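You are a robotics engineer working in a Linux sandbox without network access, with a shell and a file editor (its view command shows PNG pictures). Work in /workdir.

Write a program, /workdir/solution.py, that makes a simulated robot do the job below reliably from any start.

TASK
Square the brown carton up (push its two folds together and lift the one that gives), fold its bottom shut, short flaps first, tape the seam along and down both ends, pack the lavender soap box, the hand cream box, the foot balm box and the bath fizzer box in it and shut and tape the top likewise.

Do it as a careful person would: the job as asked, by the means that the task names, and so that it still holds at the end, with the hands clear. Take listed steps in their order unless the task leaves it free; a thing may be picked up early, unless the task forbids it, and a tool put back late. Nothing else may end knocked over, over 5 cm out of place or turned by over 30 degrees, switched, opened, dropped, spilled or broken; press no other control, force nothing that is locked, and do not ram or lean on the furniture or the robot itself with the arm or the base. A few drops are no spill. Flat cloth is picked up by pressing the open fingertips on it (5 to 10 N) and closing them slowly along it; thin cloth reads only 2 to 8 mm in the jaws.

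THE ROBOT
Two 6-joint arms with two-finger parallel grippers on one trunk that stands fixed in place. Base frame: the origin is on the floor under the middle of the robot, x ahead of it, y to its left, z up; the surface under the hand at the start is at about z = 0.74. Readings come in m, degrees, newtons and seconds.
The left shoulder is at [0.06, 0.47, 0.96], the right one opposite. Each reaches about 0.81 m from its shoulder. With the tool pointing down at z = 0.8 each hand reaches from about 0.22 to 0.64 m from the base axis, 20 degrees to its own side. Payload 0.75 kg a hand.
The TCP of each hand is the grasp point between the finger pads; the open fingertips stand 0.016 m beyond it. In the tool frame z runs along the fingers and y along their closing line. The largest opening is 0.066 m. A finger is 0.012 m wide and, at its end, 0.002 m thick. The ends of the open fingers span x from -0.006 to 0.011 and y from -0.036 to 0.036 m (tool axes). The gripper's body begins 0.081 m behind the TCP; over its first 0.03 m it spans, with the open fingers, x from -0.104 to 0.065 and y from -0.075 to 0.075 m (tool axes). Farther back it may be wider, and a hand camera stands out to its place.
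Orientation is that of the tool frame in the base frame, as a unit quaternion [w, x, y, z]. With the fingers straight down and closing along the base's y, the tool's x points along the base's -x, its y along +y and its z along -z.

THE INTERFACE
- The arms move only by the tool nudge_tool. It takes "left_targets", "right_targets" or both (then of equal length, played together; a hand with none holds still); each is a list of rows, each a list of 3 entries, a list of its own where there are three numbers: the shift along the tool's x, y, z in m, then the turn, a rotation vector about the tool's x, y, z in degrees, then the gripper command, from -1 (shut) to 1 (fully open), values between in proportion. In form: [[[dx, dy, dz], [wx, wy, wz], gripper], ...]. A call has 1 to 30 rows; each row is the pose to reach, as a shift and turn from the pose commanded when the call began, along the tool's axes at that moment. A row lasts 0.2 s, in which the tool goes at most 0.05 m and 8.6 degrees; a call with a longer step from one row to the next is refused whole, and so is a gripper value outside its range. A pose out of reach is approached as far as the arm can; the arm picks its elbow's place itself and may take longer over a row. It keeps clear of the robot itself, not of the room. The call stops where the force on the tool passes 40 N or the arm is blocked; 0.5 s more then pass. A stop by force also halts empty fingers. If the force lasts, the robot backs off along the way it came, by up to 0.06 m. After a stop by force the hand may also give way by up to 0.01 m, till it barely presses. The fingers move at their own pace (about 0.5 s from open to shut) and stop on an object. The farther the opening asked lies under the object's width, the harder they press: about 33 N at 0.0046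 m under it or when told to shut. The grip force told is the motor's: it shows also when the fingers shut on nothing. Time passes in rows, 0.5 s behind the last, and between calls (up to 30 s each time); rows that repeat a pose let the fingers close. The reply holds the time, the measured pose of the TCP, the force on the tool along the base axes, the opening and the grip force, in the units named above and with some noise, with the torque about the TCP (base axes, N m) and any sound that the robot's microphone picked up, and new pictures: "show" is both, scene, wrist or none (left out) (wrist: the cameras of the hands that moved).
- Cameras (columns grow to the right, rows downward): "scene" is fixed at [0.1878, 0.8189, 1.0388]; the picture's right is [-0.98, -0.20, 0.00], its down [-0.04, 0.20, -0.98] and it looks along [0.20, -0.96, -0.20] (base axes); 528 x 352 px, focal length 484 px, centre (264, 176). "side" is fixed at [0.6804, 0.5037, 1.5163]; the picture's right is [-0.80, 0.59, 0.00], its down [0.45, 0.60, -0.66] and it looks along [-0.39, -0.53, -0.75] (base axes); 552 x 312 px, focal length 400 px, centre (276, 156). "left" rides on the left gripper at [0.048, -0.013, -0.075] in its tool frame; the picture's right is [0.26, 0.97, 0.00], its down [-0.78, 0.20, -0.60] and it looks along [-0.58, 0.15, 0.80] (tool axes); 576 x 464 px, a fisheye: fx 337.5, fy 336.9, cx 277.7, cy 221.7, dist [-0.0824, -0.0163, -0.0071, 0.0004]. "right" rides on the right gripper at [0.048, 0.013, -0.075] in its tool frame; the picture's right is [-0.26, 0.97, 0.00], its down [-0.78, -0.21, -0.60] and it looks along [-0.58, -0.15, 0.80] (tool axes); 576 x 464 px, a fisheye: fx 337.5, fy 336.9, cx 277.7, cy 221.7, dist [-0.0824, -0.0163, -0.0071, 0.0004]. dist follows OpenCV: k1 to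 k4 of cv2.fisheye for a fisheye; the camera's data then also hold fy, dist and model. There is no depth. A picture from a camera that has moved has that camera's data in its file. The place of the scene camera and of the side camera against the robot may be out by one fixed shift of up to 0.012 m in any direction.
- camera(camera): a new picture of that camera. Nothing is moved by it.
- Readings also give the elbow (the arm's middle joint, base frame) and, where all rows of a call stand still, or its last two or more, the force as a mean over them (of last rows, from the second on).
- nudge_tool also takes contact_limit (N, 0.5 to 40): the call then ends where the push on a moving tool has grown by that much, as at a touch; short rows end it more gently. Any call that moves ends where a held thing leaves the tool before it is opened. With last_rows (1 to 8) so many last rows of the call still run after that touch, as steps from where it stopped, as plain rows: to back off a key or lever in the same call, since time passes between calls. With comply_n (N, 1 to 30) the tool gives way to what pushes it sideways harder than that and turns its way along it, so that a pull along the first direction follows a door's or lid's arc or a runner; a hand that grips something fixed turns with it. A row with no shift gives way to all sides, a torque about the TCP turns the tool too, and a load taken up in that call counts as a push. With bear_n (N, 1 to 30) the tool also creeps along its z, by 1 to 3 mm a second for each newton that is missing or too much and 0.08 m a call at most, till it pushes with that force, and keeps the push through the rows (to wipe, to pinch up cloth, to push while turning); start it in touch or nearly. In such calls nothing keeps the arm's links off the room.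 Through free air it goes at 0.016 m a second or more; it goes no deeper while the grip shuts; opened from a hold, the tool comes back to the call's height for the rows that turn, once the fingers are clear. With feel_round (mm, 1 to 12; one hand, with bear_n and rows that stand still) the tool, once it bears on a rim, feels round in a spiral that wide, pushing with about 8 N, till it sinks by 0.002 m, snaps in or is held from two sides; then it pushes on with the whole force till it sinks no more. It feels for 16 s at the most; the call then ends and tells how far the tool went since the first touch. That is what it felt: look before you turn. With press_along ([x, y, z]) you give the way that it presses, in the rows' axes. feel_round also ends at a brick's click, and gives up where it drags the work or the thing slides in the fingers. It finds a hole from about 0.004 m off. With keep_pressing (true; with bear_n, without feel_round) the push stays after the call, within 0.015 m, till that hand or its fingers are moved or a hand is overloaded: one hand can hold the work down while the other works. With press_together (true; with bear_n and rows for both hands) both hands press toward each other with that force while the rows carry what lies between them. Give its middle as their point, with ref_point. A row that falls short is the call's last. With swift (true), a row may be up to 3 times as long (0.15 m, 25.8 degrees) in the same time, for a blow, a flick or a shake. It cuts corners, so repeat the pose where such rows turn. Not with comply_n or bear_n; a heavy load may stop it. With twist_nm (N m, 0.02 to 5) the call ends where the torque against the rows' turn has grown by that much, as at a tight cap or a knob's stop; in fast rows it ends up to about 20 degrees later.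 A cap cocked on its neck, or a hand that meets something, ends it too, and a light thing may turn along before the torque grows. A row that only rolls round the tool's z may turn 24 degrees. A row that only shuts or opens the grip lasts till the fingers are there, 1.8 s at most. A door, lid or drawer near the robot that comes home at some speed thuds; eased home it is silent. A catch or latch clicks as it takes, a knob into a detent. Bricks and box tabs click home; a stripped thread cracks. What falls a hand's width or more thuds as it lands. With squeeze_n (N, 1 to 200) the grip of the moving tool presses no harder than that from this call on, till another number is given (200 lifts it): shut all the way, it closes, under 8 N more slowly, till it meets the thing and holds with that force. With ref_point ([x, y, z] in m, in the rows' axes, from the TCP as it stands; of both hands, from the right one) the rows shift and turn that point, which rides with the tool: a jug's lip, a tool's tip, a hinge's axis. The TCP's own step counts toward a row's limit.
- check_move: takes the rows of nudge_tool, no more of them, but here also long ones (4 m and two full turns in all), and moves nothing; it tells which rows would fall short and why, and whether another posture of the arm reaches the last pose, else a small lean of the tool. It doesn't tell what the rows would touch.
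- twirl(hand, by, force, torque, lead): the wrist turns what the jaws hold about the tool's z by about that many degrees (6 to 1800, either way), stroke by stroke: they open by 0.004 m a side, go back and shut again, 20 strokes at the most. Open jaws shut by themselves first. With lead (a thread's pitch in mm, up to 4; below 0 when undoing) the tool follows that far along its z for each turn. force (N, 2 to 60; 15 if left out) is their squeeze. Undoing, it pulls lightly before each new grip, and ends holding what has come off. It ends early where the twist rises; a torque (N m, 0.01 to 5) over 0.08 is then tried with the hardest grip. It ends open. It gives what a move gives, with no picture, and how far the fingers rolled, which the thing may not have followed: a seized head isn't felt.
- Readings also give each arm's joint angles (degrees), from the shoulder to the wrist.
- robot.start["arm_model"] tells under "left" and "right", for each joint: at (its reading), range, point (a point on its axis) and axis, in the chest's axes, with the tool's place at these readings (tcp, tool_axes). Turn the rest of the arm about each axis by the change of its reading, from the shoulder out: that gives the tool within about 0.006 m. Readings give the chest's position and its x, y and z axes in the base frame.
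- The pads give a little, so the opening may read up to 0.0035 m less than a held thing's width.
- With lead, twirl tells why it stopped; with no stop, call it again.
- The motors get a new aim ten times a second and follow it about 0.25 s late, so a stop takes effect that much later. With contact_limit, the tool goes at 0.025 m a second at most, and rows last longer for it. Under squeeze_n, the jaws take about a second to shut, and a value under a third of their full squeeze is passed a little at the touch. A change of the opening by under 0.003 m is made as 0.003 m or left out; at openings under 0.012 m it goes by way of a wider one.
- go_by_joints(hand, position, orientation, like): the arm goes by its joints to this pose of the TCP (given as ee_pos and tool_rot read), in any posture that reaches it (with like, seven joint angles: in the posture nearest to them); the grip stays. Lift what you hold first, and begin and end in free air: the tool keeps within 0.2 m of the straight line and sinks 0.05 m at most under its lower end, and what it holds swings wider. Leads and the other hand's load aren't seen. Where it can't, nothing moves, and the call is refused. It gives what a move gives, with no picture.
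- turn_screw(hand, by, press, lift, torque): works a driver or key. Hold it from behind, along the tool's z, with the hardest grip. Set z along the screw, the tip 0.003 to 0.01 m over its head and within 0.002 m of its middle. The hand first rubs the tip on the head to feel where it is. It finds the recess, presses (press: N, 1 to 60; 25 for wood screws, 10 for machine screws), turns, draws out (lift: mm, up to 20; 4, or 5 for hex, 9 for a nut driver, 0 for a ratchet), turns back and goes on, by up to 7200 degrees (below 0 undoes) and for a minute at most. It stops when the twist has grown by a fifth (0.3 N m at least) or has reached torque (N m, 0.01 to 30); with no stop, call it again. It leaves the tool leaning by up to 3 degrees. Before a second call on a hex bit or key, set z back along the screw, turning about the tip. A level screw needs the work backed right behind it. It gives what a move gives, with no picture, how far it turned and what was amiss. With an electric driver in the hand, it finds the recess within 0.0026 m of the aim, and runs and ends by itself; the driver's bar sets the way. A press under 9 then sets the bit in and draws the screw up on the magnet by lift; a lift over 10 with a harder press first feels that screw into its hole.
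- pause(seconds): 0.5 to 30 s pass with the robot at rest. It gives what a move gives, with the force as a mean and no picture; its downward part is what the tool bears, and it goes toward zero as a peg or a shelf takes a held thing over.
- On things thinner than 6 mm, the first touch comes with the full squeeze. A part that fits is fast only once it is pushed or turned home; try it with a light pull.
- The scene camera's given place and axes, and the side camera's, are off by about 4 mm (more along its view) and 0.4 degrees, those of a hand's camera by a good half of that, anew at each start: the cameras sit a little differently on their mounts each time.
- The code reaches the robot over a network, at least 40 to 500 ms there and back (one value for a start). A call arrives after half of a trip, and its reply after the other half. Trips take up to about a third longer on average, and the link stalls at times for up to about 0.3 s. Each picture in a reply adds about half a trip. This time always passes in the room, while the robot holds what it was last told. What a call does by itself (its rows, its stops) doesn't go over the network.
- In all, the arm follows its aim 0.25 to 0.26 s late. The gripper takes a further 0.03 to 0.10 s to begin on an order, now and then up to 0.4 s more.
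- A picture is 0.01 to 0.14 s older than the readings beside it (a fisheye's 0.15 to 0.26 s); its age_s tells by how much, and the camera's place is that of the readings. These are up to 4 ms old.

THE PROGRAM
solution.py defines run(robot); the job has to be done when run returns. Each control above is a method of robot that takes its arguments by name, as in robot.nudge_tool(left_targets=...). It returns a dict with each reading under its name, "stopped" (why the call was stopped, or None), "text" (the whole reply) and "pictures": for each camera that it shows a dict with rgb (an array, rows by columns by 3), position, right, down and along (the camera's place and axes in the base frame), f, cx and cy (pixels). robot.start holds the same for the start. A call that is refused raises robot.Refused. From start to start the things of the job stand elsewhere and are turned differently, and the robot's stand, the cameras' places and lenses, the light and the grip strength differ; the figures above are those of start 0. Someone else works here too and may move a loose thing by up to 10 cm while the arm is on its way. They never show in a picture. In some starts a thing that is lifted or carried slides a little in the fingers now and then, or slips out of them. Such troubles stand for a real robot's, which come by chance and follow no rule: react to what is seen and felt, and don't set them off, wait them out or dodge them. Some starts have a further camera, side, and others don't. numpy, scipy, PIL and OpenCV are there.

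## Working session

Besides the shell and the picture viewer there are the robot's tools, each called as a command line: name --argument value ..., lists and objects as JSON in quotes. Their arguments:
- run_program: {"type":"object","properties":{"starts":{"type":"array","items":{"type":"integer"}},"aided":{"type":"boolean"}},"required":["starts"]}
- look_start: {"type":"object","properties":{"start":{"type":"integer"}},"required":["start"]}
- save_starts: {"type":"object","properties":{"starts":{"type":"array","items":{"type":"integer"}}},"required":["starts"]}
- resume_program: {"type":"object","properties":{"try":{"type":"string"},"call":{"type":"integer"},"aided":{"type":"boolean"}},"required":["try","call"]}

Start 0 reads:
time: 0.0
left_ee_pos: [0.274, 0.0928, 1.0551]
left_tool_rot: [-0.003, 0.002, 1.0, 0.007]
left_ft_force: [-0.5, 0.2, 0.6]
left_ft_torque: [0.0, 0.0, 0.01]
left_width: 0.0659
left_gripper_force: 0.0
left_joint angles: [60.5, 15.5, 0.0, 70.3, 0.0, 95.1, 60.2]
left_elbow: [0.1281, 0.35, 1.2331]
right_ee_pos: [0.3703, -0.1914, 0.9998]
right_tool_rot: [-0.006, -0.001, 1.0, -0.004]
right_ft_force: [0.4, 0.2, 0.1]
right_ft_torque: [-0.03, 0.0, 0.03]
right_width: 0.0659
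right_gripper_force: 0.0
right_joint angles: [41.9, 12.4, 0.0, 85.3, 0.1, 83.2, 41.7]
right_elbow: [0.1512, -0.3882, 1.24]
chest position: [-0.0, -0.0002, 0.9599]
chest axes: [[1.0, -0.0004, 0.0], [0.0004, 1.0, 0.0], [0.0, 0.0, 1.0]]
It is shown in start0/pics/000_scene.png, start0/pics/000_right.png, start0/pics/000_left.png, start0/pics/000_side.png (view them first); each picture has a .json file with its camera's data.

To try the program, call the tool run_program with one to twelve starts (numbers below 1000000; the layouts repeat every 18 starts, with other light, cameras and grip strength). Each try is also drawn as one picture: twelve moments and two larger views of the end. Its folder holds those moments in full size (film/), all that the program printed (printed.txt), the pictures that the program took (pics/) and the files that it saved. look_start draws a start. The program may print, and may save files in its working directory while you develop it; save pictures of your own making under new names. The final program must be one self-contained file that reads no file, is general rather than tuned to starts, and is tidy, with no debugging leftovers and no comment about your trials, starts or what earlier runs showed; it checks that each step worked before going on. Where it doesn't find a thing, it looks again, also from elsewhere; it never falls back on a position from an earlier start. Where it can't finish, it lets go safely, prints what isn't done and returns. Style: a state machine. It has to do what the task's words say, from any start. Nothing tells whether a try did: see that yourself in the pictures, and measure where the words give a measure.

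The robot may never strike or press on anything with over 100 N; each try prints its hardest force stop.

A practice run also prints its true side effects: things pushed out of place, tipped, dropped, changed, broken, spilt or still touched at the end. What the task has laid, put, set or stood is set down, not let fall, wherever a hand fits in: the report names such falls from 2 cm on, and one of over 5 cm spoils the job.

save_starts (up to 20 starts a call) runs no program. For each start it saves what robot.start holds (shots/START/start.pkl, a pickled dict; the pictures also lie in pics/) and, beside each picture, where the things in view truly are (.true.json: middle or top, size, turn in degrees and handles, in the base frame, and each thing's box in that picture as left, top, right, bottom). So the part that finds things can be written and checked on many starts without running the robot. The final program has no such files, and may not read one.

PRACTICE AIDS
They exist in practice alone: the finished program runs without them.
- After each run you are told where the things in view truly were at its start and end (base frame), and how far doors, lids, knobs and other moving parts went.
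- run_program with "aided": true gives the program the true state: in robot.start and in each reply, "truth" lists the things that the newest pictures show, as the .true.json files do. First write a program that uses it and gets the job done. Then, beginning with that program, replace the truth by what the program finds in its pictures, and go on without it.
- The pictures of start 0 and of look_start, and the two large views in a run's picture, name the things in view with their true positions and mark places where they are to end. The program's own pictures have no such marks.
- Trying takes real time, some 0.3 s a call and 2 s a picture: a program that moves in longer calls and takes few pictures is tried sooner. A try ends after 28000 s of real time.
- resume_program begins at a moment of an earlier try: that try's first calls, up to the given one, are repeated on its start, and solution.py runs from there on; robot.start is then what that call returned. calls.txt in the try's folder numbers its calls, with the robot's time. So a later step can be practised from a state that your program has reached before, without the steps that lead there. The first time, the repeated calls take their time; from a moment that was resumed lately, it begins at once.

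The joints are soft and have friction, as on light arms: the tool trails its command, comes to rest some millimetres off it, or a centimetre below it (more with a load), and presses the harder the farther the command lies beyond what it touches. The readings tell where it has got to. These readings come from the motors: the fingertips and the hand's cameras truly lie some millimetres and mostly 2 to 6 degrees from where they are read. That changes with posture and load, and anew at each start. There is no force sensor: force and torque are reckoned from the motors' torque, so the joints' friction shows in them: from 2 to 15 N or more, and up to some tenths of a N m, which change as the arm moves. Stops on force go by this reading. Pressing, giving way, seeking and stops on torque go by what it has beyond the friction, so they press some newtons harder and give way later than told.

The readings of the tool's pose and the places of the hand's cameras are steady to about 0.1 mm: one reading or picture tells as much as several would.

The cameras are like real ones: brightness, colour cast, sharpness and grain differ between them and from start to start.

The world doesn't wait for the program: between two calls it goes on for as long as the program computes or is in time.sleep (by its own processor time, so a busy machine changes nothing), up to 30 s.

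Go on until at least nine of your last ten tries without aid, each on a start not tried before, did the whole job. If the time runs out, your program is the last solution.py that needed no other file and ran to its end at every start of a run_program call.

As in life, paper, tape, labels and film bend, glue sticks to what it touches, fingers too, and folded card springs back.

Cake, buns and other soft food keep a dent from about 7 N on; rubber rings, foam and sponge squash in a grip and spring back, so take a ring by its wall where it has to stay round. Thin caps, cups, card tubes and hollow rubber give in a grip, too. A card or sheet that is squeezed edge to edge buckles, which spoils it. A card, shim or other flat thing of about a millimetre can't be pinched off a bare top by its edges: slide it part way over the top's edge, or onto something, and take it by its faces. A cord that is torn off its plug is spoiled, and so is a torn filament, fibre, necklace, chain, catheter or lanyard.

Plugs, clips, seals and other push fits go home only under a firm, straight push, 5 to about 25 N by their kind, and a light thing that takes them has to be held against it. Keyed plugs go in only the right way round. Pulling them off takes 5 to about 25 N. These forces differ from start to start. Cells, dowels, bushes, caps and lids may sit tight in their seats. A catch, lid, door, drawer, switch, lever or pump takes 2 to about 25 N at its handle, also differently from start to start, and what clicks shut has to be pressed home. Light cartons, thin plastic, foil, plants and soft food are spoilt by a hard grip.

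```bash
cd /workdir; ls -laR . | head -50; cat start0/pics/*.json; nproc; free -g; python3 -c "import sys; print(sys.version)"
```

```text
.:
total 16
drwxr-xr-x  4 agent agent 4096 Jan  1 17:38 .
drwxr-xr-x 22 root  root  4096 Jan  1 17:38 ..
drwxr-xr-x  2 agent agent 4096 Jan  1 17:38 pics
drwxr-xr-x  3 agent agent 4096 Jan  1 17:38 start0

./pics:
total 8
drwxr-xr-x 2 agent agent 4096 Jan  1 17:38 .
drwxr-xr-x 4 agent agent 4096 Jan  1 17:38 ..

./start0:
total 12
drwxr-xr-x 3 agent agent 4096 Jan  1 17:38 .
drwxr-xr-x 4 agent agent 4096 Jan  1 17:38 ..
drwxr-xr-x 2 agent agent 4096 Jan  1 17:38 pics

./start0/pics:
total 1524
drwxr-xr-x 2 agent agent   4096 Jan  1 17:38 .
drwxr-xr-x 3 agent agent   4096 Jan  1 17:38 ..
-rw-r--r-- 1 agent agent    276 Jan  1  1970 000_left.json
-rw-r--r-- 1 agent agent 446689 Jan  1  1970 000_left.png
-rw-r--r-- 1 agent agent    279 Jan  1  1970 000_right.json
-rw-r--r-- 1 agent agent 453587 Jan  1  1970 000_right.png
-rw-r--r-- 1 agent agent    198 Jan  1  1970 000_scene.json
-rw-r--r-- 1 agent agent 301412 Jan  1  1970 000_scene.png
-rw-r--r-- 1 agent agent    197 Jan  1  1970 000_side.json
-rw-r--r-- 1 agent agent 324007 Jan  1  1970 000_side.png
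{"position": [0.2262, 0.0778, 1.1307], "right": [-0.2518, 0.9677, 0.0145], "down": [0.7809, 0.1943, 0.5937], "along": [0.5716, 0.1609, -0.8046], "f": 337.5, "cx": 277.7, "cy": 221.7, "fy": 336.9, "dist": [-0.0824, -0.0163, -0.0071, 0.0004], "model": "fisheye", "age_s": 0.172}{"position": [0.3242, -0.1783, 1.0745], "right": [0.2549, 0.9669, -0.0135], "down": [0.7829, -0.1982, 0.5897], "along": [0.5676, -0.1609, -0.8074], "f": 337.5, "cx": 277.7, "cy": 221.7, "fy": 336.9, "dist": [-0.0824, -0.0163, -0.0071, 0.0004], "model": "fisheye", "age_s": 0.216}{"position": [0.1878, 0.8189, 1.0388], "right": [-0.9795, -0.2012, 0.0], "down": [-0.0408, 0.1987, -0.9792], "along": [0.197, -0.9592, -0.2029], "f": 483.6, "cx": 264.0, "cy": 176.0, "age_s": 0.052}{"position": [0.6804, 0.5037, 1.5163], "right": [-0.8042, 0.5944, 0.0], "down": [0.4468, 0.6045, -0.6595], "along": [-0.392, -0.5304, -0.7517], "f": 399.7, "cx": 276.0, "cy": 156.0, "age_s": 0.035}2
               total        used        free      shared  buff/cache   available
Mem:               3           0           3           0           0           3
Swap:              0           0           0
3.13.15 (main, Aug  5 2026, 12:25:43) [GCC 15.3.0]
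```

View /workdir/start0/pics/000_scene.png

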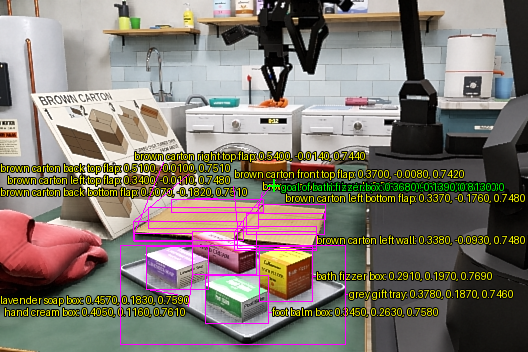

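View /workdir/start0/pics/000_side.png

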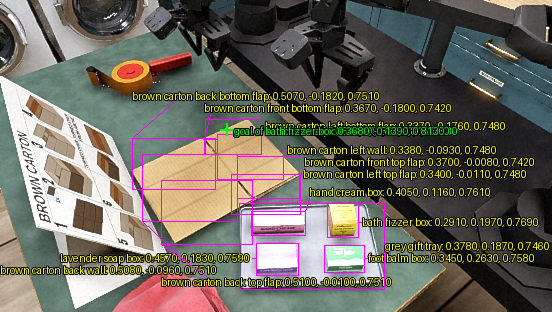

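View /workdir/start0/pics/000_left.png

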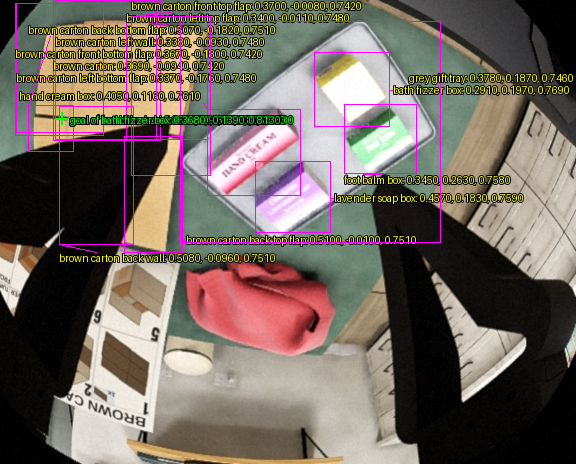

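View /workdir/start0/pics/000_right.png

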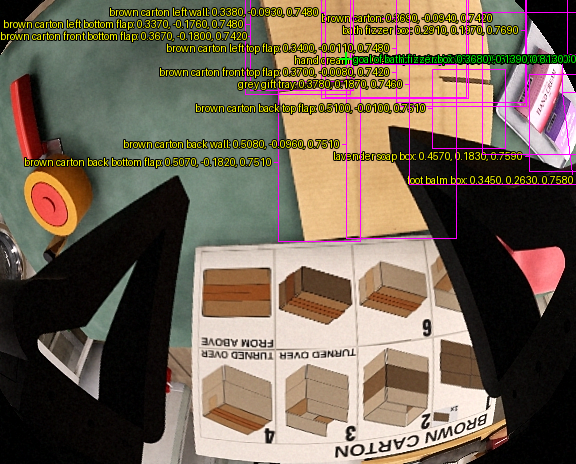

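save_starts --starts '[0,1,2,3,4,5,6,7,8,9,10,11,12,13,14,15,16,17]'

```text
shots/0: start.pkl, pics/000_scene.true.json, pics/000_right.true.json, pics/000_left.true.json, pics/000_side.true.json
shots/1: start.pkl, pics/000_scene.true.json, pics/000_right.true.json, pics/000_left.true.json, pics/000_side.true.json
shots/2: start.pkl, pics/000_scene.true.json, pics/000_right.true.json, pics/000_left.true.json, pics/000_side.true.json
shots/3: start.pkl, pics/000_scene.true.json, pics/000_right.true.json, pics/000_left.true.json, pics/000_side.true.json
shots/4: start.pkl, pics/000_scene.true.json, pics/000_right.true.json, pics/000_left.true.json, pics/000_side.true.json
shots/5: start.pkl, pics/000_scene.true.json, pics/000_right.true.json, pics/000_left.true.json, pics/000_side.true.json
shots/6: start.pkl, pics/000_scene.true.json, pics/000_right.true.json, pics/000_left.true.json, pics/000_side.true.json
shots/7: start.pkl, pics/000_scene.true.json, pics/000_right.true.json, pics/000_left.true.json, pics/000_side.true.json
shots/8: start.pkl, pics/000_scene.true.json, pics/000_right.true.json, pics/000_left.true.json, pics/000_side.true.json
shots/9: start.pkl, pics/000_scene.true.json, pics/000_right.true.json, pics/000_left.true.json, pics/000_side.true.json
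shots/10: start.pkl, pics/000_scene.true.json, pics/000_right.true.json, pics/000_left.true.json, pics/000_side.true.json
shots/11: start.pkl, pics/000_scene.true.json, pics/000_right.true.json, pics/000_left.true.json, pics/000_side.true.json
shots/12: start.pkl, pics/000_scene.true.json, pics/000_right.true.json, pics/000_left.true.json, pics/000_side.true.json
shots/13: start.pkl, pics/000_scene.true.json, pics/000_right.true.json, pics/000_left.true.json, pics/000_side.true.json
shots/14: start.pkl, pics/000_scene.true.json, pics/000_right.true.json, pics/000_left.true.json, pics/000_side.true.json
shots/15: start.pkl, pics/000_scene.true.json, pics/000_right.true.json, pics/000_left.true.json, pics/000_side.true.json
shots/16: start.pkl, pics/000_scene.true.json, pics/000_right.true.json, pics/000_left.true.json, pics/000_side.true.json
shots/17: start.pkl, pics/000_scene.true.json, pics/000_right.true.json, pics/000_left.true.json, pics/000_side.true.json
```

```bash
cd /workdir; ls -R shots/0; python3 -c "
import pickle,json
d=pickle.load(open('shots/0/start.pkl','rb'))
for k,v in d.items():
    if k=='pictures':
        for c,p in v.items(): print(c,{kk:(vv if kk!='rgb' else vv.shape) for kk,vv in p.items()})
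    else: print(k,v)
"; for f in shots/0/pics/*.true.json; do echo $f; cat $f; echo; done
```

```text
shots/0:
pics
start.pkl

shots/0/pics:
000_left.json
000_left.png
000_left.true.json
000_right.json
000_right.png
000_right.true.json
000_scene.json
000_scene.png
000_scene.true.json
000_side.json
000_side.png
000_side.true.json
stopped None
text time: 0.0
left_ee_pos: [0.274, 0.0928, 1.0551]
left_tool_rot: [-0.003, 0.002, 1.0, 0.007]
left_ft_force: [-0.5, 0.2, 0.6]
left_ft_torque: [0.0, 0.0, 0.01]
left_width: 0.0659
left_gripper_force: 0.0
left_joint angles: [60.5, 15.5, 0.0, 70.3, 0.0, 95.1, 60.2]
left_elbow: [0.1281, 0.35, 1.2331]
right_ee_pos: [0.3703, -0.1914, 0.9998]
right_tool_rot: [-0.006, -0.001, 1.0, -0.004]
right_ft_force: [0.4, 0.2, 0.1]
right_ft_torque: [-0.03, 0.0, 0.03]
right_width: 0.0659
right_gripper_force: 0.0
right_joint angles: [41.9, 12.4, 0.0, 85.3, 0.1, 83.2, 41.7]
right_elbow: [0.1512, -0.3882, 1.24]
chest position: [-0.0, -0.0002, 0.9599]
chest axes: [[1.0, -0.0004, 0.0], [0.0004, 1.0, 0.0], [0.0, 0.0, 1.0]]
time 0.0
left_ee_pos [0.274, 0.0928, 1.0551]
left_tool_rot [-0.003, 0.002, 1.0, 0.007]
left_ft_force [-0.5, 0.2, 0.6]
left_ft_torque [0.0, 0.0, 0.01]
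left_width 0.0659
left_gripper_force 0.0
left_joint angles [60.5, 15.5, 0.0, 70.3, 0.0, 95.1, 60.2]
left_elbow [0.1281, 0.35, 1.2331]
right_ee_pos [0.3703, -0.1914, 0.9998]
right_tool_rot [-0.006, -0.001, 1.0, -0.004]
right_ft_force [0.4, 0.2, 0.1]
right_ft_torque [-0.03, 0.0, 0.03]
right_width 0.0659
right_gripper_force 0.0
right_joint angles [41.9, 12.4, 0.0, 85.3, 0.1, 83.2, 41.7]
right_elbow [0.1512, -0.3882, 1.24]
chest position [-0.0, -0.0002, 0.9599]
chest axes [[1.0, -0.0004, 0.0], [0.0004, 1.0, 0.0], [0.0, 0.0, 1.0]]
scene {'position': array([0.1878, 0.8189, 1.0388]), 'right': array([-0.9795, -0.2012,  0.    ]), 'down': array([-0.0408,  0.1987, -0.9792]), 'along': array([ 0.197 , -0.9592, -0.2029]), 'f': 483.6, 'cx': 264.0, 'cy': 176.0, 'age_s': 0.052, 'rgb': (352, 528, 3)}
right {'position': array([ 0.3242, -0.1783,  1.0745]), 'right': array([ 0.2549,  0.9669, -0.0135]), 'down': array([ 0.7829, -0.1982,  0.5897]), 'along': array([ 0.5676, -0.1609, -0.8074]), 'f': 337.5, 'cx': 277.7, 'cy': 221.7, 'fy': 336.9, 'dist': array([-0.0824, -0.0163, -0.0071,  0.0004]), 'model': 'fisheye', 'age_s': 0.216, 'rgb': (464, 576, 3)}
left {'position': array([0.2262, 0.0778, 1.1307]), 'right': array([-0.2518,  0.9677,  0.0145]), 'down': array([0.7809, 0.1943, 0.5937]), 'along': array([ 0.5716,  0.1609, -0.8046]), 'f': 337.5, 'cx': 277.7, 'cy': 221.7, 'fy': 336.9, 'dist': array([-0.0824, -0.0163, -0.0071,  0.0004]), 'model': 'fisheye', 'age_s': 0.172, 'rgb': (464, 576, 3)}
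side {'position': array([0.6804, 0.5037, 1.5163]), 'right': array([-0.8042,  0.5944,  0.    ]), 'down': array([ 0.4468,  0.6045, -0.6595]), 'along': array([-0.392 , -0.5304, -0.7517]), 'f': 399.7, 'cx': 276.0, 'cy': 156.0, 'age_s': 0.035, 'rgb': (312, 552, 3)}
arm_model {'left': {'at': [60.46, 15.55, 0.0, 70.28, 0.0, 95.13, 60.22], 'range': [[-175.0, 175.0], [-104.0, 70.0], [0.0, 0.0], [2.0, 178.0], [-175.0, 175.0], [-105.0, 126.0], [-175.0, 175.0]], 'point': [[0.06, 0.47, -0.048], [0.06, 0.47, 0.0], [0.06, 0.47, 0.0], [0.1279, 0.3501, 0.2731], [0.2263, 0.1766, 0.2876], [0.2754, 0.0898, 0.2949], [0.2746, 0.0913, 0.1902]], 'axis': [[0.0, 0.0, -1.0], [0.87, 0.493, 0.0], [0.0, 0.0, 0.0], [0.87, 0.493, 0.0], [-0.4917, 0.8677, -0.0728], [0.87, 0.493, 0.0001], [0.0081, -0.0145, 0.9999]], 'slides': [False, False, False, False, False, False, False], 'tcp': [0.2739, 0.0927, 0.0952], 'tool_axes': [[-1.0, 0.0035, 0.0074], [0.0036, 0.9999, 0.0145], [-0.0073, 0.0145, -0.9999]]}, 'right': {'at': [41.9, 12.44, 0.0, 85.3, 0.1, 83.17, 41.74], 'range': [[-175.0, 175.0], [-104.0, 70.0], [0.0, 0.0], [2.0, 178.0], [-175.0, 175.0], [-105.0, 126.0], [-175.0, 175.0]], 'point': [[0.06, -0.47, -0.0481], [0.06, -0.47, 0.0], [0.06, -0.47, 0.0], [0.1514, -0.388, 0.2801], [0.2989, -0.2557, 0.2532], [0.3726, -0.1895, 0.2398], [0.3713, -0.1905, 0.135]], 'axis': [[0.0, 0.0, 1.0], [-0.6679, 0.7443, 0.0], [0.0, 0.0, 0.0], [-0.6679, 0.7443, 0.0], [0.7375, 0.6618, -0.1346], [-0.6677, 0.7444, 0.0017], [-0.0129, -0.0093, -0.9999]], 'slides': [False, False, False, False, False, False, False], 'tcp': [0.3701, -0.1913, 0.04], 'tool_axes': [[-0.9999, -0.0018, 0.0121], [-0.002, 1.0, -0.0093], [-0.0121, -0.0093, -0.9999]]}}
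shots/0/pics/000_left.true.json
{"time_s": 0.0, "things": [{"name": "brown carton", "centre": [0.369, -0.094, 0.742], "size": [0.2, 0.101, 0.004], "yaw": -1.0, "tilt": 0, "foot_top_z": [0.74, 0.743], "box": [53, -2, 160, 140]}, {"name": "lavender soap box", "centre": [0.457, 0.183, 0.759], "size": [0.082, 0.054, 0.03], "yaw": 146.0, "tilt": 0, "foot_top_z": [0.744, 0.774], "box": [255, 161, 330, 232]}, {"name": "brown carton inside", "top": [0.368, -0.139, 0.813], "size": [0.188, 0.128], "yaw": -1.0}, {"name": "hand cream box", "centre": [0.405, 0.116, 0.761], "size": [0.115, 0.036, 0.034], "yaw": 146.0, "tilt": 0, "foot_top_z": [0.744, 0.778], "box": [207, 109, 300, 195]}, {"name": "foot balm box", "centre": [0.345, 0.263, 0.758], "size": [0.072, 0.044, 0.028], "yaw": 146.0, "tilt": 0, "foot_top_z": [0.744, 0.772], "box": [344, 104, 416, 173]}, {"name": "bath fizzer box", "centre": [0.291, 0.197, 0.769], "size": [0.052, 0.052, 0.05], "yaw": 146.0, "tilt": 0, "foot_top_z": [0.744, 0.794], "box": [314, 52, 389, 126]}, {"name": "brown carton left bottom flap", "centre": [0.337, -0.176, 0.748], "handles": [[0.359, -0.203, 0.749]], "moves": "turns", "axis": [1.0, -0.02, 0.03], "pivot": [0.338, -0.14, 0.748], "now": 0.0, "shut_open": [90.0, 0.0], "box": [16, 3, 103, 132]}, {"name": "brown carton front bottom flap", "centre": [0.367, -0.18, 0.742], "handles": [[0.334, -0.207, 0.742]], "moves": "turns", "axis": [-1.0, 0.02, 0.0], "pivot": [0.368, -0.145, 0.742], "now": 0.0, "shut_open": [90.0, 0.0], "box": [15, 3, 103, 135]}, {"name": "brown carton left wall", "centre": [0.338, -0.093, 0.748], "moves": "turns", "axis": [-0.02, -1.0, 0.0], "pivot": [0.408, -0.095, 0.749], "now": 2.0, "shut_open": [90.0, 0.0], "box": [55, 0, 156, 139]}, {"name": "brown carton back bottom flap", "centre":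 [0.507, -0.182, 0.751], "handles": [[0.539, -0.21, 0.751]], "moves": "turns", "axis": [1.0, -0.02, 0.0], "pivot": [0.508, -0.147, 0.751], "now": 0.0, "shut_open": [90.0, 0.0], "box": [28, 105, 73, 151]}, {"name": "brown carton back wall", "centre": [0.508, -0.096, 0.751], "moves": "turns", "axis": [-0.02, -1.0, 0.0], "pivot": [0.608, -0.098, 0.749], "now": 178.0, "shut_open": [90.0, 0.0], "box": [59, 106, 133, 244]}, {"name": "brown carton left top flap", "centre": [0.34, -0.011, 0.748], "handles": [[0.34, 0.016, 0.748]], "moves": "turns", "axis": [-1.0, 0.02, -0.03], "pivot": [0.339, -0.047, 0.748], "now": 0.0, "shut_open": [90.0, 0.0], "box": [126, 15, 207, 139]}, {"name": "brown carton front top flap", "centre": [0.37, -0.008, 0.742], "handles": [[0.37, 0.02, 0.742]], "moves": "turns", "axis": [1.0, -0.02, 0.0], "pivot": [0.369, -0.043, 0.742], "now": 0.0, "shut_open": [90.0, 0.0], "box": [131, 16, 210, 175]}, {"name": "brown carton back top flap", "centre": [0.51, -0.01, 0.751], "handles": [[0.51, 0.018, 0.751]], "moves": "turns", "axis": [-1.0, 0.02, 0.0], "pivot": [0.509, -0.045, 0.751], "now": 0.0, "shut_open": [90.0, 0.0], "box": [124, 136, 182, 252]}, {"name": "grey gift tray", "centre": [0.378, 0.187, 0.746], "size": [0.29, 0.19, 0.012], "yaw": 146.0, "tilt": 0, "foot_top_z": [0.74, 0.752], "box": [180, 21, 440, 242]}, {"name": "brown carton right top flap", "centre": [0.54, -0.014, 0.744], "handles": [[0.54, 0.013, 0.744]], "moves": "turns", "axis": [1.0, -0.02, 0.03], "pivot": [0.539, -0.05, 0.744], "now": -0.0, "shut_open": [90.0, 0.0]}]}
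shots/0/pics/000_right.true.json
{"time_s": 0.0, "things": [{"name": "brown carton", "centre": [0.369, -0.094, 0.742], "size": [0.2, 0.101, 0.004], "yaw": -1.0, "tilt": 0, "foot_top_z": [0.74, 0.743], "box": [321, -57, 468, 98]}, {"name": "lavender soap box", "centre": [0.457, 0.183, 0.759], "size": [0.082, 0.054, 0.03], "yaw": 146.0, "tilt": 0, "foot_top_z": [0.744, 0.774], "box": [529, 74, 591, 171]}, {"name": "brown carton inside", "top": [0.368, -0.139, 0.813], "size": [0.188, 0.128], "yaw": -1.0}, {"name": "hand cream box", "centre": [0.405, 0.116, 0.761], "size": [0.115, 0.036, 0.034], "yaw": 146.0, "tilt": 0, "foot_top_z": [0.744, 0.778], "box": [482, 12, 586, 154]}, {"name": "foot balm box", "centre": [0.345, 0.263, 0.758], "size": [0.072, 0.044, 0.028], "yaw": 146.0, "tilt": 0, "foot_top_z": [0.744, 0.772], "box": [562, 54, 582, 92]}, {"name": "bath fizzer box", "centre": [0.291, 0.197, 0.769], "size": [0.052, 0.052, 0.05], "yaw": 146.0, "tilt": 0, "foot_top_z": [0.744, 0.794], "box": [525, -3, 567, 56]}, {"name": "brown carton left bottom flap", "centre": [0.337, -0.176, 0.748], "handles": [[0.359, -0.203, 0.749]], "moves": "turns", "axis": [1.0, -0.02, 0.03], "pivot": [0.338, -0.14, 0.748], "now": 0.0, "shut_open": [90.0, 0.0], "box": [250, -43, 353, 90]}, {"name": "brown carton front bottom flap", "centre": [0.367, -0.18, 0.742], "handles": [[0.334, -0.207, 0.742]], "moves": "turns", "axis": [-1.0, 0.02, 0.0], "pivot": [0.368, -0.145, 0.742], "now": 0.0, "shut_open": [90.0, 0.0], "box": [245, -32, 350, 94]}, {"name": "brown carton left wall", "centre": [0.338, -0.093, 0.748], "moves": "turns", "axis": [-0.02, -1.0, 0.0], "pivot": [0.408, -0.095, 0.749], "now": 2.0, "shut_open": [90.0, 0.0], "box": [325, -57, 466, 97]}, {"name": "brown carton back bottom flap",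 "centre": [0.507, -0.182, 0.751], "handles": [[0.539, -0.21, 0.751]], "moves": "turns", "axis": [1.0, -0.02, 0.0], "pivot": [0.508, -0.147, 0.751], "now": 0.0, "shut_open": [90.0, 0.0], "box": [278, 81, 360, 241]}, {"name": "brown carton back wall", "centre": [0.508, -0.096, 0.751], "moves": "turns", "axis": [-0.02, -1.0, 0.0], "pivot": [0.608, -0.098, 0.749], "now": 178.0, "shut_open": [90.0, 0.0], "box": [346, 64, 456, 238]}, {"name": "brown carton left top flap", "centre": [0.34, -0.011, 0.748], "handles": [[0.34, 0.016, 0.748]], "moves": "turns", "axis": [-1.0, 0.02, -0.03], "pivot": [0.339, -0.047, 0.748], "now": 0.0, "shut_open": [90.0, 0.0], "box": [396, -51, 525, 102]}, {"name": "brown carton front top flap", "centre": [0.37, -0.008, 0.742], "handles": [[0.37, 0.02, 0.742]], "moves": "turns", "axis": [1.0, -0.02, 0.0], "pivot": [0.369, -0.043, 0.742], "now": 0.0, "shut_open": [90.0, 0.0], "box": [396, -51, 526, 106]}, {"name": "brown carton back top flap", "centre": [0.51, -0.01, 0.751], "handles": [[0.51, 0.018, 0.751]], "moves": "turns", "axis": [-1.0, 0.02, 0.0], "pivot": [0.509, -0.045, 0.751], "now": 0.0, "shut_open": [90.0, 0.0], "box": [432, 69, 505, 148]}, {"name": "grey gift tray", "centre": [0.378, 0.187, 0.746], "size": [0.29, 0.19, 0.012], "yaw": 146.0, "tilt": 0, "foot_top_z": [0.74, 0.752], "box": [409, -75, 602, 184]}, {"name": "brown carton right top flap", "centre": [0.54, -0.014, 0.744], "handles": [[0.54, 0.013, 0.744]], "moves": "turns", "axis": [1.0, -0.02, 0.03], "pivot": [0.539, -0.05, 0.744], "now": -0.0, "shut_open": [90.0, 0.0]}]}
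shots/0/pics/000_scene.true.json
{"time_s": 0.0, "things": [{"name": "brown carton", "centre": [0.369, -0.094, 0.742], "size": [0.2, 0.101, 0.004], "yaw": -1.0, "tilt": 0, "foot_top_z": [0.74, 0.743]}, {"name": "lavender soap box", "centre": [0.457, 0.183, 0.759], "size": [0.082, 0.054, 0.03], "yaw": 146.0, "tilt": 0, "foot_top_z": [0.744, 0.774], "box": [146, 246, 208, 289]}, {"name": "brown carton inside", "top": [0.368, -0.139, 0.813], "size": [0.188, 0.128], "yaw": -1.0}, {"name": "hand cream box", "centre": [0.405, 0.116, 0.761], "size": [0.115, 0.036, 0.034], "yaw": 146.0, "tilt": 0, "foot_top_z": [0.744, 0.778], "box": [192, 231, 256, 274]}, {"name": "foot balm box", "centre": [0.345, 0.263, 0.758], "size": [0.072, 0.044, 0.028], "yaw": 146.0, "tilt": 0, "foot_top_z": [0.744, 0.772], "box": [205, 275, 268, 323]}, {"name": "bath fizzer box", "centre": [0.291, 0.197, 0.769], "size": [0.052, 0.052, 0.05], "yaw": 146.0, "tilt": 0, "foot_top_z": [0.744, 0.794], "box": [259, 246, 312, 301]}, {"name": "brown carton left bottom flap", "centre": [0.337, -0.176, 0.748], "handles": [[0.359, -0.203, 0.749]], "moves": "turns", "axis": [1.0, -0.02, 0.03], "pivot": [0.338, -0.14, 0.748], "now": 0.0, "shut_open": [90.0, 0.0], "box": [258, 204, 325, 219]}, {"name": "brown carton front bottom flap", "centre": [0.367, -0.18, 0.742], "handles": [[0.334, -0.207, 0.742]], "moves": "turns", "axis": [-1.0, 0.02, 0.0], "pivot": [0.368, -0.145, 0.742], "now": 0.0, "shut_open": [90.0, 0.0]}, {"name": "brown carton left wall", "centre": [0.338, -0.093, 0.748], "moves": "turns", "axis": [-0.02, -1.0, 0.0], "pivot": [0.408, -0.095, 0.749], "now": 2.0, "shut_open": [90.0, 0.0], "box": [246, 213, 324, 234]}, {"name": "brown carton back bottom flap", "centre": [0.507, -0.182, 0.751], "handles": [[0.539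, -0.21, 0.751]], "moves": "turns", "axis": [1.0, -0.02, 0.0], "pivot": [0.508, -0.147, 0.751], "now": 0.0, "shut_open": [90.0, 0.0], "box": [171, 199, 263, 212]}, {"name": "brown carton back wall", "centre": [0.508, -0.096, 0.751], "moves": "turns", "axis": [-0.02, -1.0, 0.0], "pivot": [0.608, -0.098, 0.749], "now": 178.0, "shut_open": [90.0, 0.0], "box": [148, 207, 258, 228]}, {"name": "brown carton left top flap", "centre": [0.34, -0.011, 0.748], "handles": [[0.34, 0.016, 0.748]], "moves": "turns", "axis": [-1.0, 0.02, -0.03], "pivot": [0.339, -0.047, 0.748], "now": 0.0, "shut_open": [90.0, 0.0], "box": [237, 226, 316, 248]}, {"name": "brown carton front top flap", "centre": [0.37, -0.008, 0.742], "handles": [[0.37, 0.02, 0.742]], "moves": "turns", "axis": [1.0, -0.02, 0.0], "pivot": [0.369, -0.043, 0.742], "now": 0.0, "shut_open": [90.0, 0.0], "box": [234, 231, 316, 250]}, {"name": "brown carton back top flap", "centre": [0.51, -0.01, 0.751], "handles": [[0.51, 0.018, 0.751]], "moves": "turns", "axis": [-1.0, 0.02, 0.0], "pivot": [0.509, -0.045, 0.751], "now": 0.0, "shut_open": [90.0, 0.0], "box": [133, 221, 243, 240]}, {"name": "grey gift tray", "centre": [0.378, 0.187, 0.746], "size": [0.29, 0.19, 0.012], "yaw": 146.0, "tilt": 0, "foot_top_z": [0.74, 0.752], "box": [120, 245, 345, 344]}, {"name": "brown carton right top flap", "centre": [0.54, -0.014, 0.744], "handles": [[0.54, 0.013, 0.744]], "moves": "turns", "axis": [1.0, -0.02, 0.03], "pivot": [0.539, -0.05, 0.744], "now": -0.0, "shut_open": [90.0, 0.0], "box": [134, 233, 192, 241]}]}
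shots/0/pics/000_side.true.json
{"time_s": 0.0, "things": [{"name": "brown carton", "centre": [0.369, -0.094, 0.742], "size": [0.2, 0.101, 0.004], "yaw": -1.0, "tilt": 0, "foot_top_z": [0.74, 0.743]}, {"name": "lavender soap box", "centre": [0.457, 0.183, 0.759], "size": [0.082, 0.054, 0.03], "yaw": 146.0, "tilt": 0, "foot_top_z": [0.744, 0.774], "box": [256, 243, 298, 275]}, {"name": "brown carton inside", "top": [0.368, -0.139, 0.813], "size": [0.188, 0.128], "yaw": -1.0}, {"name": "hand cream box", "centre": [0.405, 0.116, 0.761], "size": [0.115, 0.036, 0.034], "yaw": 146.0, "tilt": 0, "foot_top_z": [0.744, 0.778], "box": [251, 211, 305, 235]}, {"name": "foot balm box", "centre": [0.345, 0.263, 0.758], "size": [0.072, 0.044, 0.028], "yaw": 146.0, "tilt": 0, "foot_top_z": [0.744, 0.772], "box": [324, 245, 364, 272]}, {"name": "bath fizzer box", "centre": [0.291, 0.197, 0.769], "size": [0.052, 0.052, 0.05], "yaw": 146.0, "tilt": 0, "foot_top_z": [0.744, 0.794], "box": [327, 203, 358, 237]}, {"name": "brown carton left bottom flap", "centre": [0.337, -0.176, 0.748], "handles": [[0.359, -0.203, 0.749]], "moves": "turns", "axis": [1.0, -0.02, 0.03], "pivot": [0.338, -0.14, 0.748], "now": 0.0, "shut_open": [90.0, 0.0], "box": [205, 119, 261, 154]}, {"name": "brown carton front bottom flap", "centre": [0.367, -0.18, 0.742], "handles": [[0.334, -0.207, 0.742]], "moves": "turns", "axis": [-1.0, 0.02, 0.0], "pivot": [0.368, -0.145, 0.742], "now": 0.0, "shut_open": [90.0, 0.0], "box": [204, 139, 217, 154]}, {"name": "brown carton left wall", "centre": [0.338, -0.093, 0.748], "moves": "turns", "axis": [-0.02, -1.0, 0.0], "pivot": [0.408, -0.095, 0.749], "now": 2.0, "shut_open": [90.0, 0.0], "box": [217, 134, 283, 179]}, {"name": "brown carton back bottom flap", "centre": [0.507,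 -0.182, 0.751], "handles": [[0.539, -0.21, 0.751]], "moves": "turns", "axis": [1.0, -0.02, 0.0], "pivot": [0.508, -0.147, 0.751], "now": 0.0, "shut_open": [90.0, 0.0], "box": [132, 138, 215, 189]}, {"name": "brown carton back wall", "centre": [0.508, -0.096, 0.751], "moves": "turns", "axis": [-0.02, -1.0, 0.0], "pivot": [0.608, -0.098, 0.749], "now": 178.0, "shut_open": [90.0, 0.0], "box": [142, 154, 237, 221]}, {"name": "brown carton left top flap", "centre": [0.34, -0.011, 0.748], "handles": [[0.34, 0.016, 0.748]], "moves": "turns", "axis": [-1.0, 0.02, -0.03], "pivot": [0.339, -0.047, 0.748], "now": 0.0, "shut_open": [90.0, 0.0], "box": [237, 156, 299, 198]}, {"name": "brown carton front top flap", "centre": [0.37, -0.008, 0.742], "handles": [[0.37, 0.02, 0.742]], "moves": "turns", "axis": [1.0, -0.02, 0.0], "pivot": [0.369, -0.043, 0.742], "now": 0.0, "shut_open": [90.0, 0.0], "box": [231, 174, 300, 214]}, {"name": "brown carton back top flap", "centre": [0.51, -0.01, 0.751], "handles": [[0.51, 0.018, 0.751]], "moves": "turns", "axis": [-1.0, 0.02, 0.0], "pivot": [0.509, -0.045, 0.751], "now": 0.0, "shut_open": [90.0, 0.0], "box": [161, 180, 252, 244]}, {"name": "grey gift tray", "centre": [0.378, 0.187, 0.746], "size": [0.29, 0.19, 0.012], "yaw": 146.0, "tilt": 0, "foot_top_z": [0.74, 0.752], "box": [239, 203, 384, 289]}, {"name": "brown carton right top flap", "centre": [0.54, -0.014, 0.744], "handles": [[0.54, 0.013, 0.744]], "moves": "turns", "axis": [1.0, -0.02, 0.03], "pivot": [0.539, -0.05, 0.744], "now": -0.0, "shut_open": [90.0, 0.0]}]}
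```

```bash
cd /workdir; mkdir -p tmp; cat > tmp/summ.py <<'E'
import pickle,json,glob,numpy as np
for s in range(18):
    d=pickle.load(open(f'shots/{s}/start.pkl','rb'))
    th={}
    for f in glob.glob(f'shots/{s}/pics/*.true.json'):
        for t in json.load(open(f))['things']: th[t['name']]=t
    print('==',s,[k for k in ('scene','side','left','right') if k in d], d['left_ee_pos'],d['right_ee_pos'],d['chest position'], 'scene',d['scene']['position'],d['scene']['f'],d['scene']['rgb'].shape, 'side' in d and d['side']['position'])
    for n,t in th.items():
        if 'size' in t and 'centre' in t: print('   ',n,t['centre'],t['size'],t['yaw'])
        elif 'wall' in n: print('   ',n,t['centre'],t['pivot'],t['now'])
        elif 'inside' in n: print('   ',t)
E
python3 tmp/summ.py
python3 - <<'E'
from PIL import Image
import os
for cam,(w,h) in {'scene':(528,352),'side':(552,312),'left':(576,464),'right':(576,464)}.items():
  for part in range(2):
    im=Image.new('RGB',(w*3,h*3))
    for i in range(9):
        f=f'shots/{i+9*part}/pics/000_{cam}.png'
        if os.path.exists(f): im.paste(Image.open(f),(w*(i%3),h*(i//3)))
    im.save(f'tmp/m_{cam}{part}.png')
E
```

```text
Traceback (most recent call last):
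  File "/workdir/tmp/summ.py", line 7, in <module>
    print('==',s,[k for k in ('scene','side','left','right') if k in d], d['left_ee_pos'],d['right_ee_pos'],d['chest position'], 'scene',d['scene']['position'],d['scene']['f'],d['scene']['rgb'].shape, 'side' in d and d['side']['position'])
                                                                                                                                         ~^^^^^^^^^
KeyError: 'scene'
```

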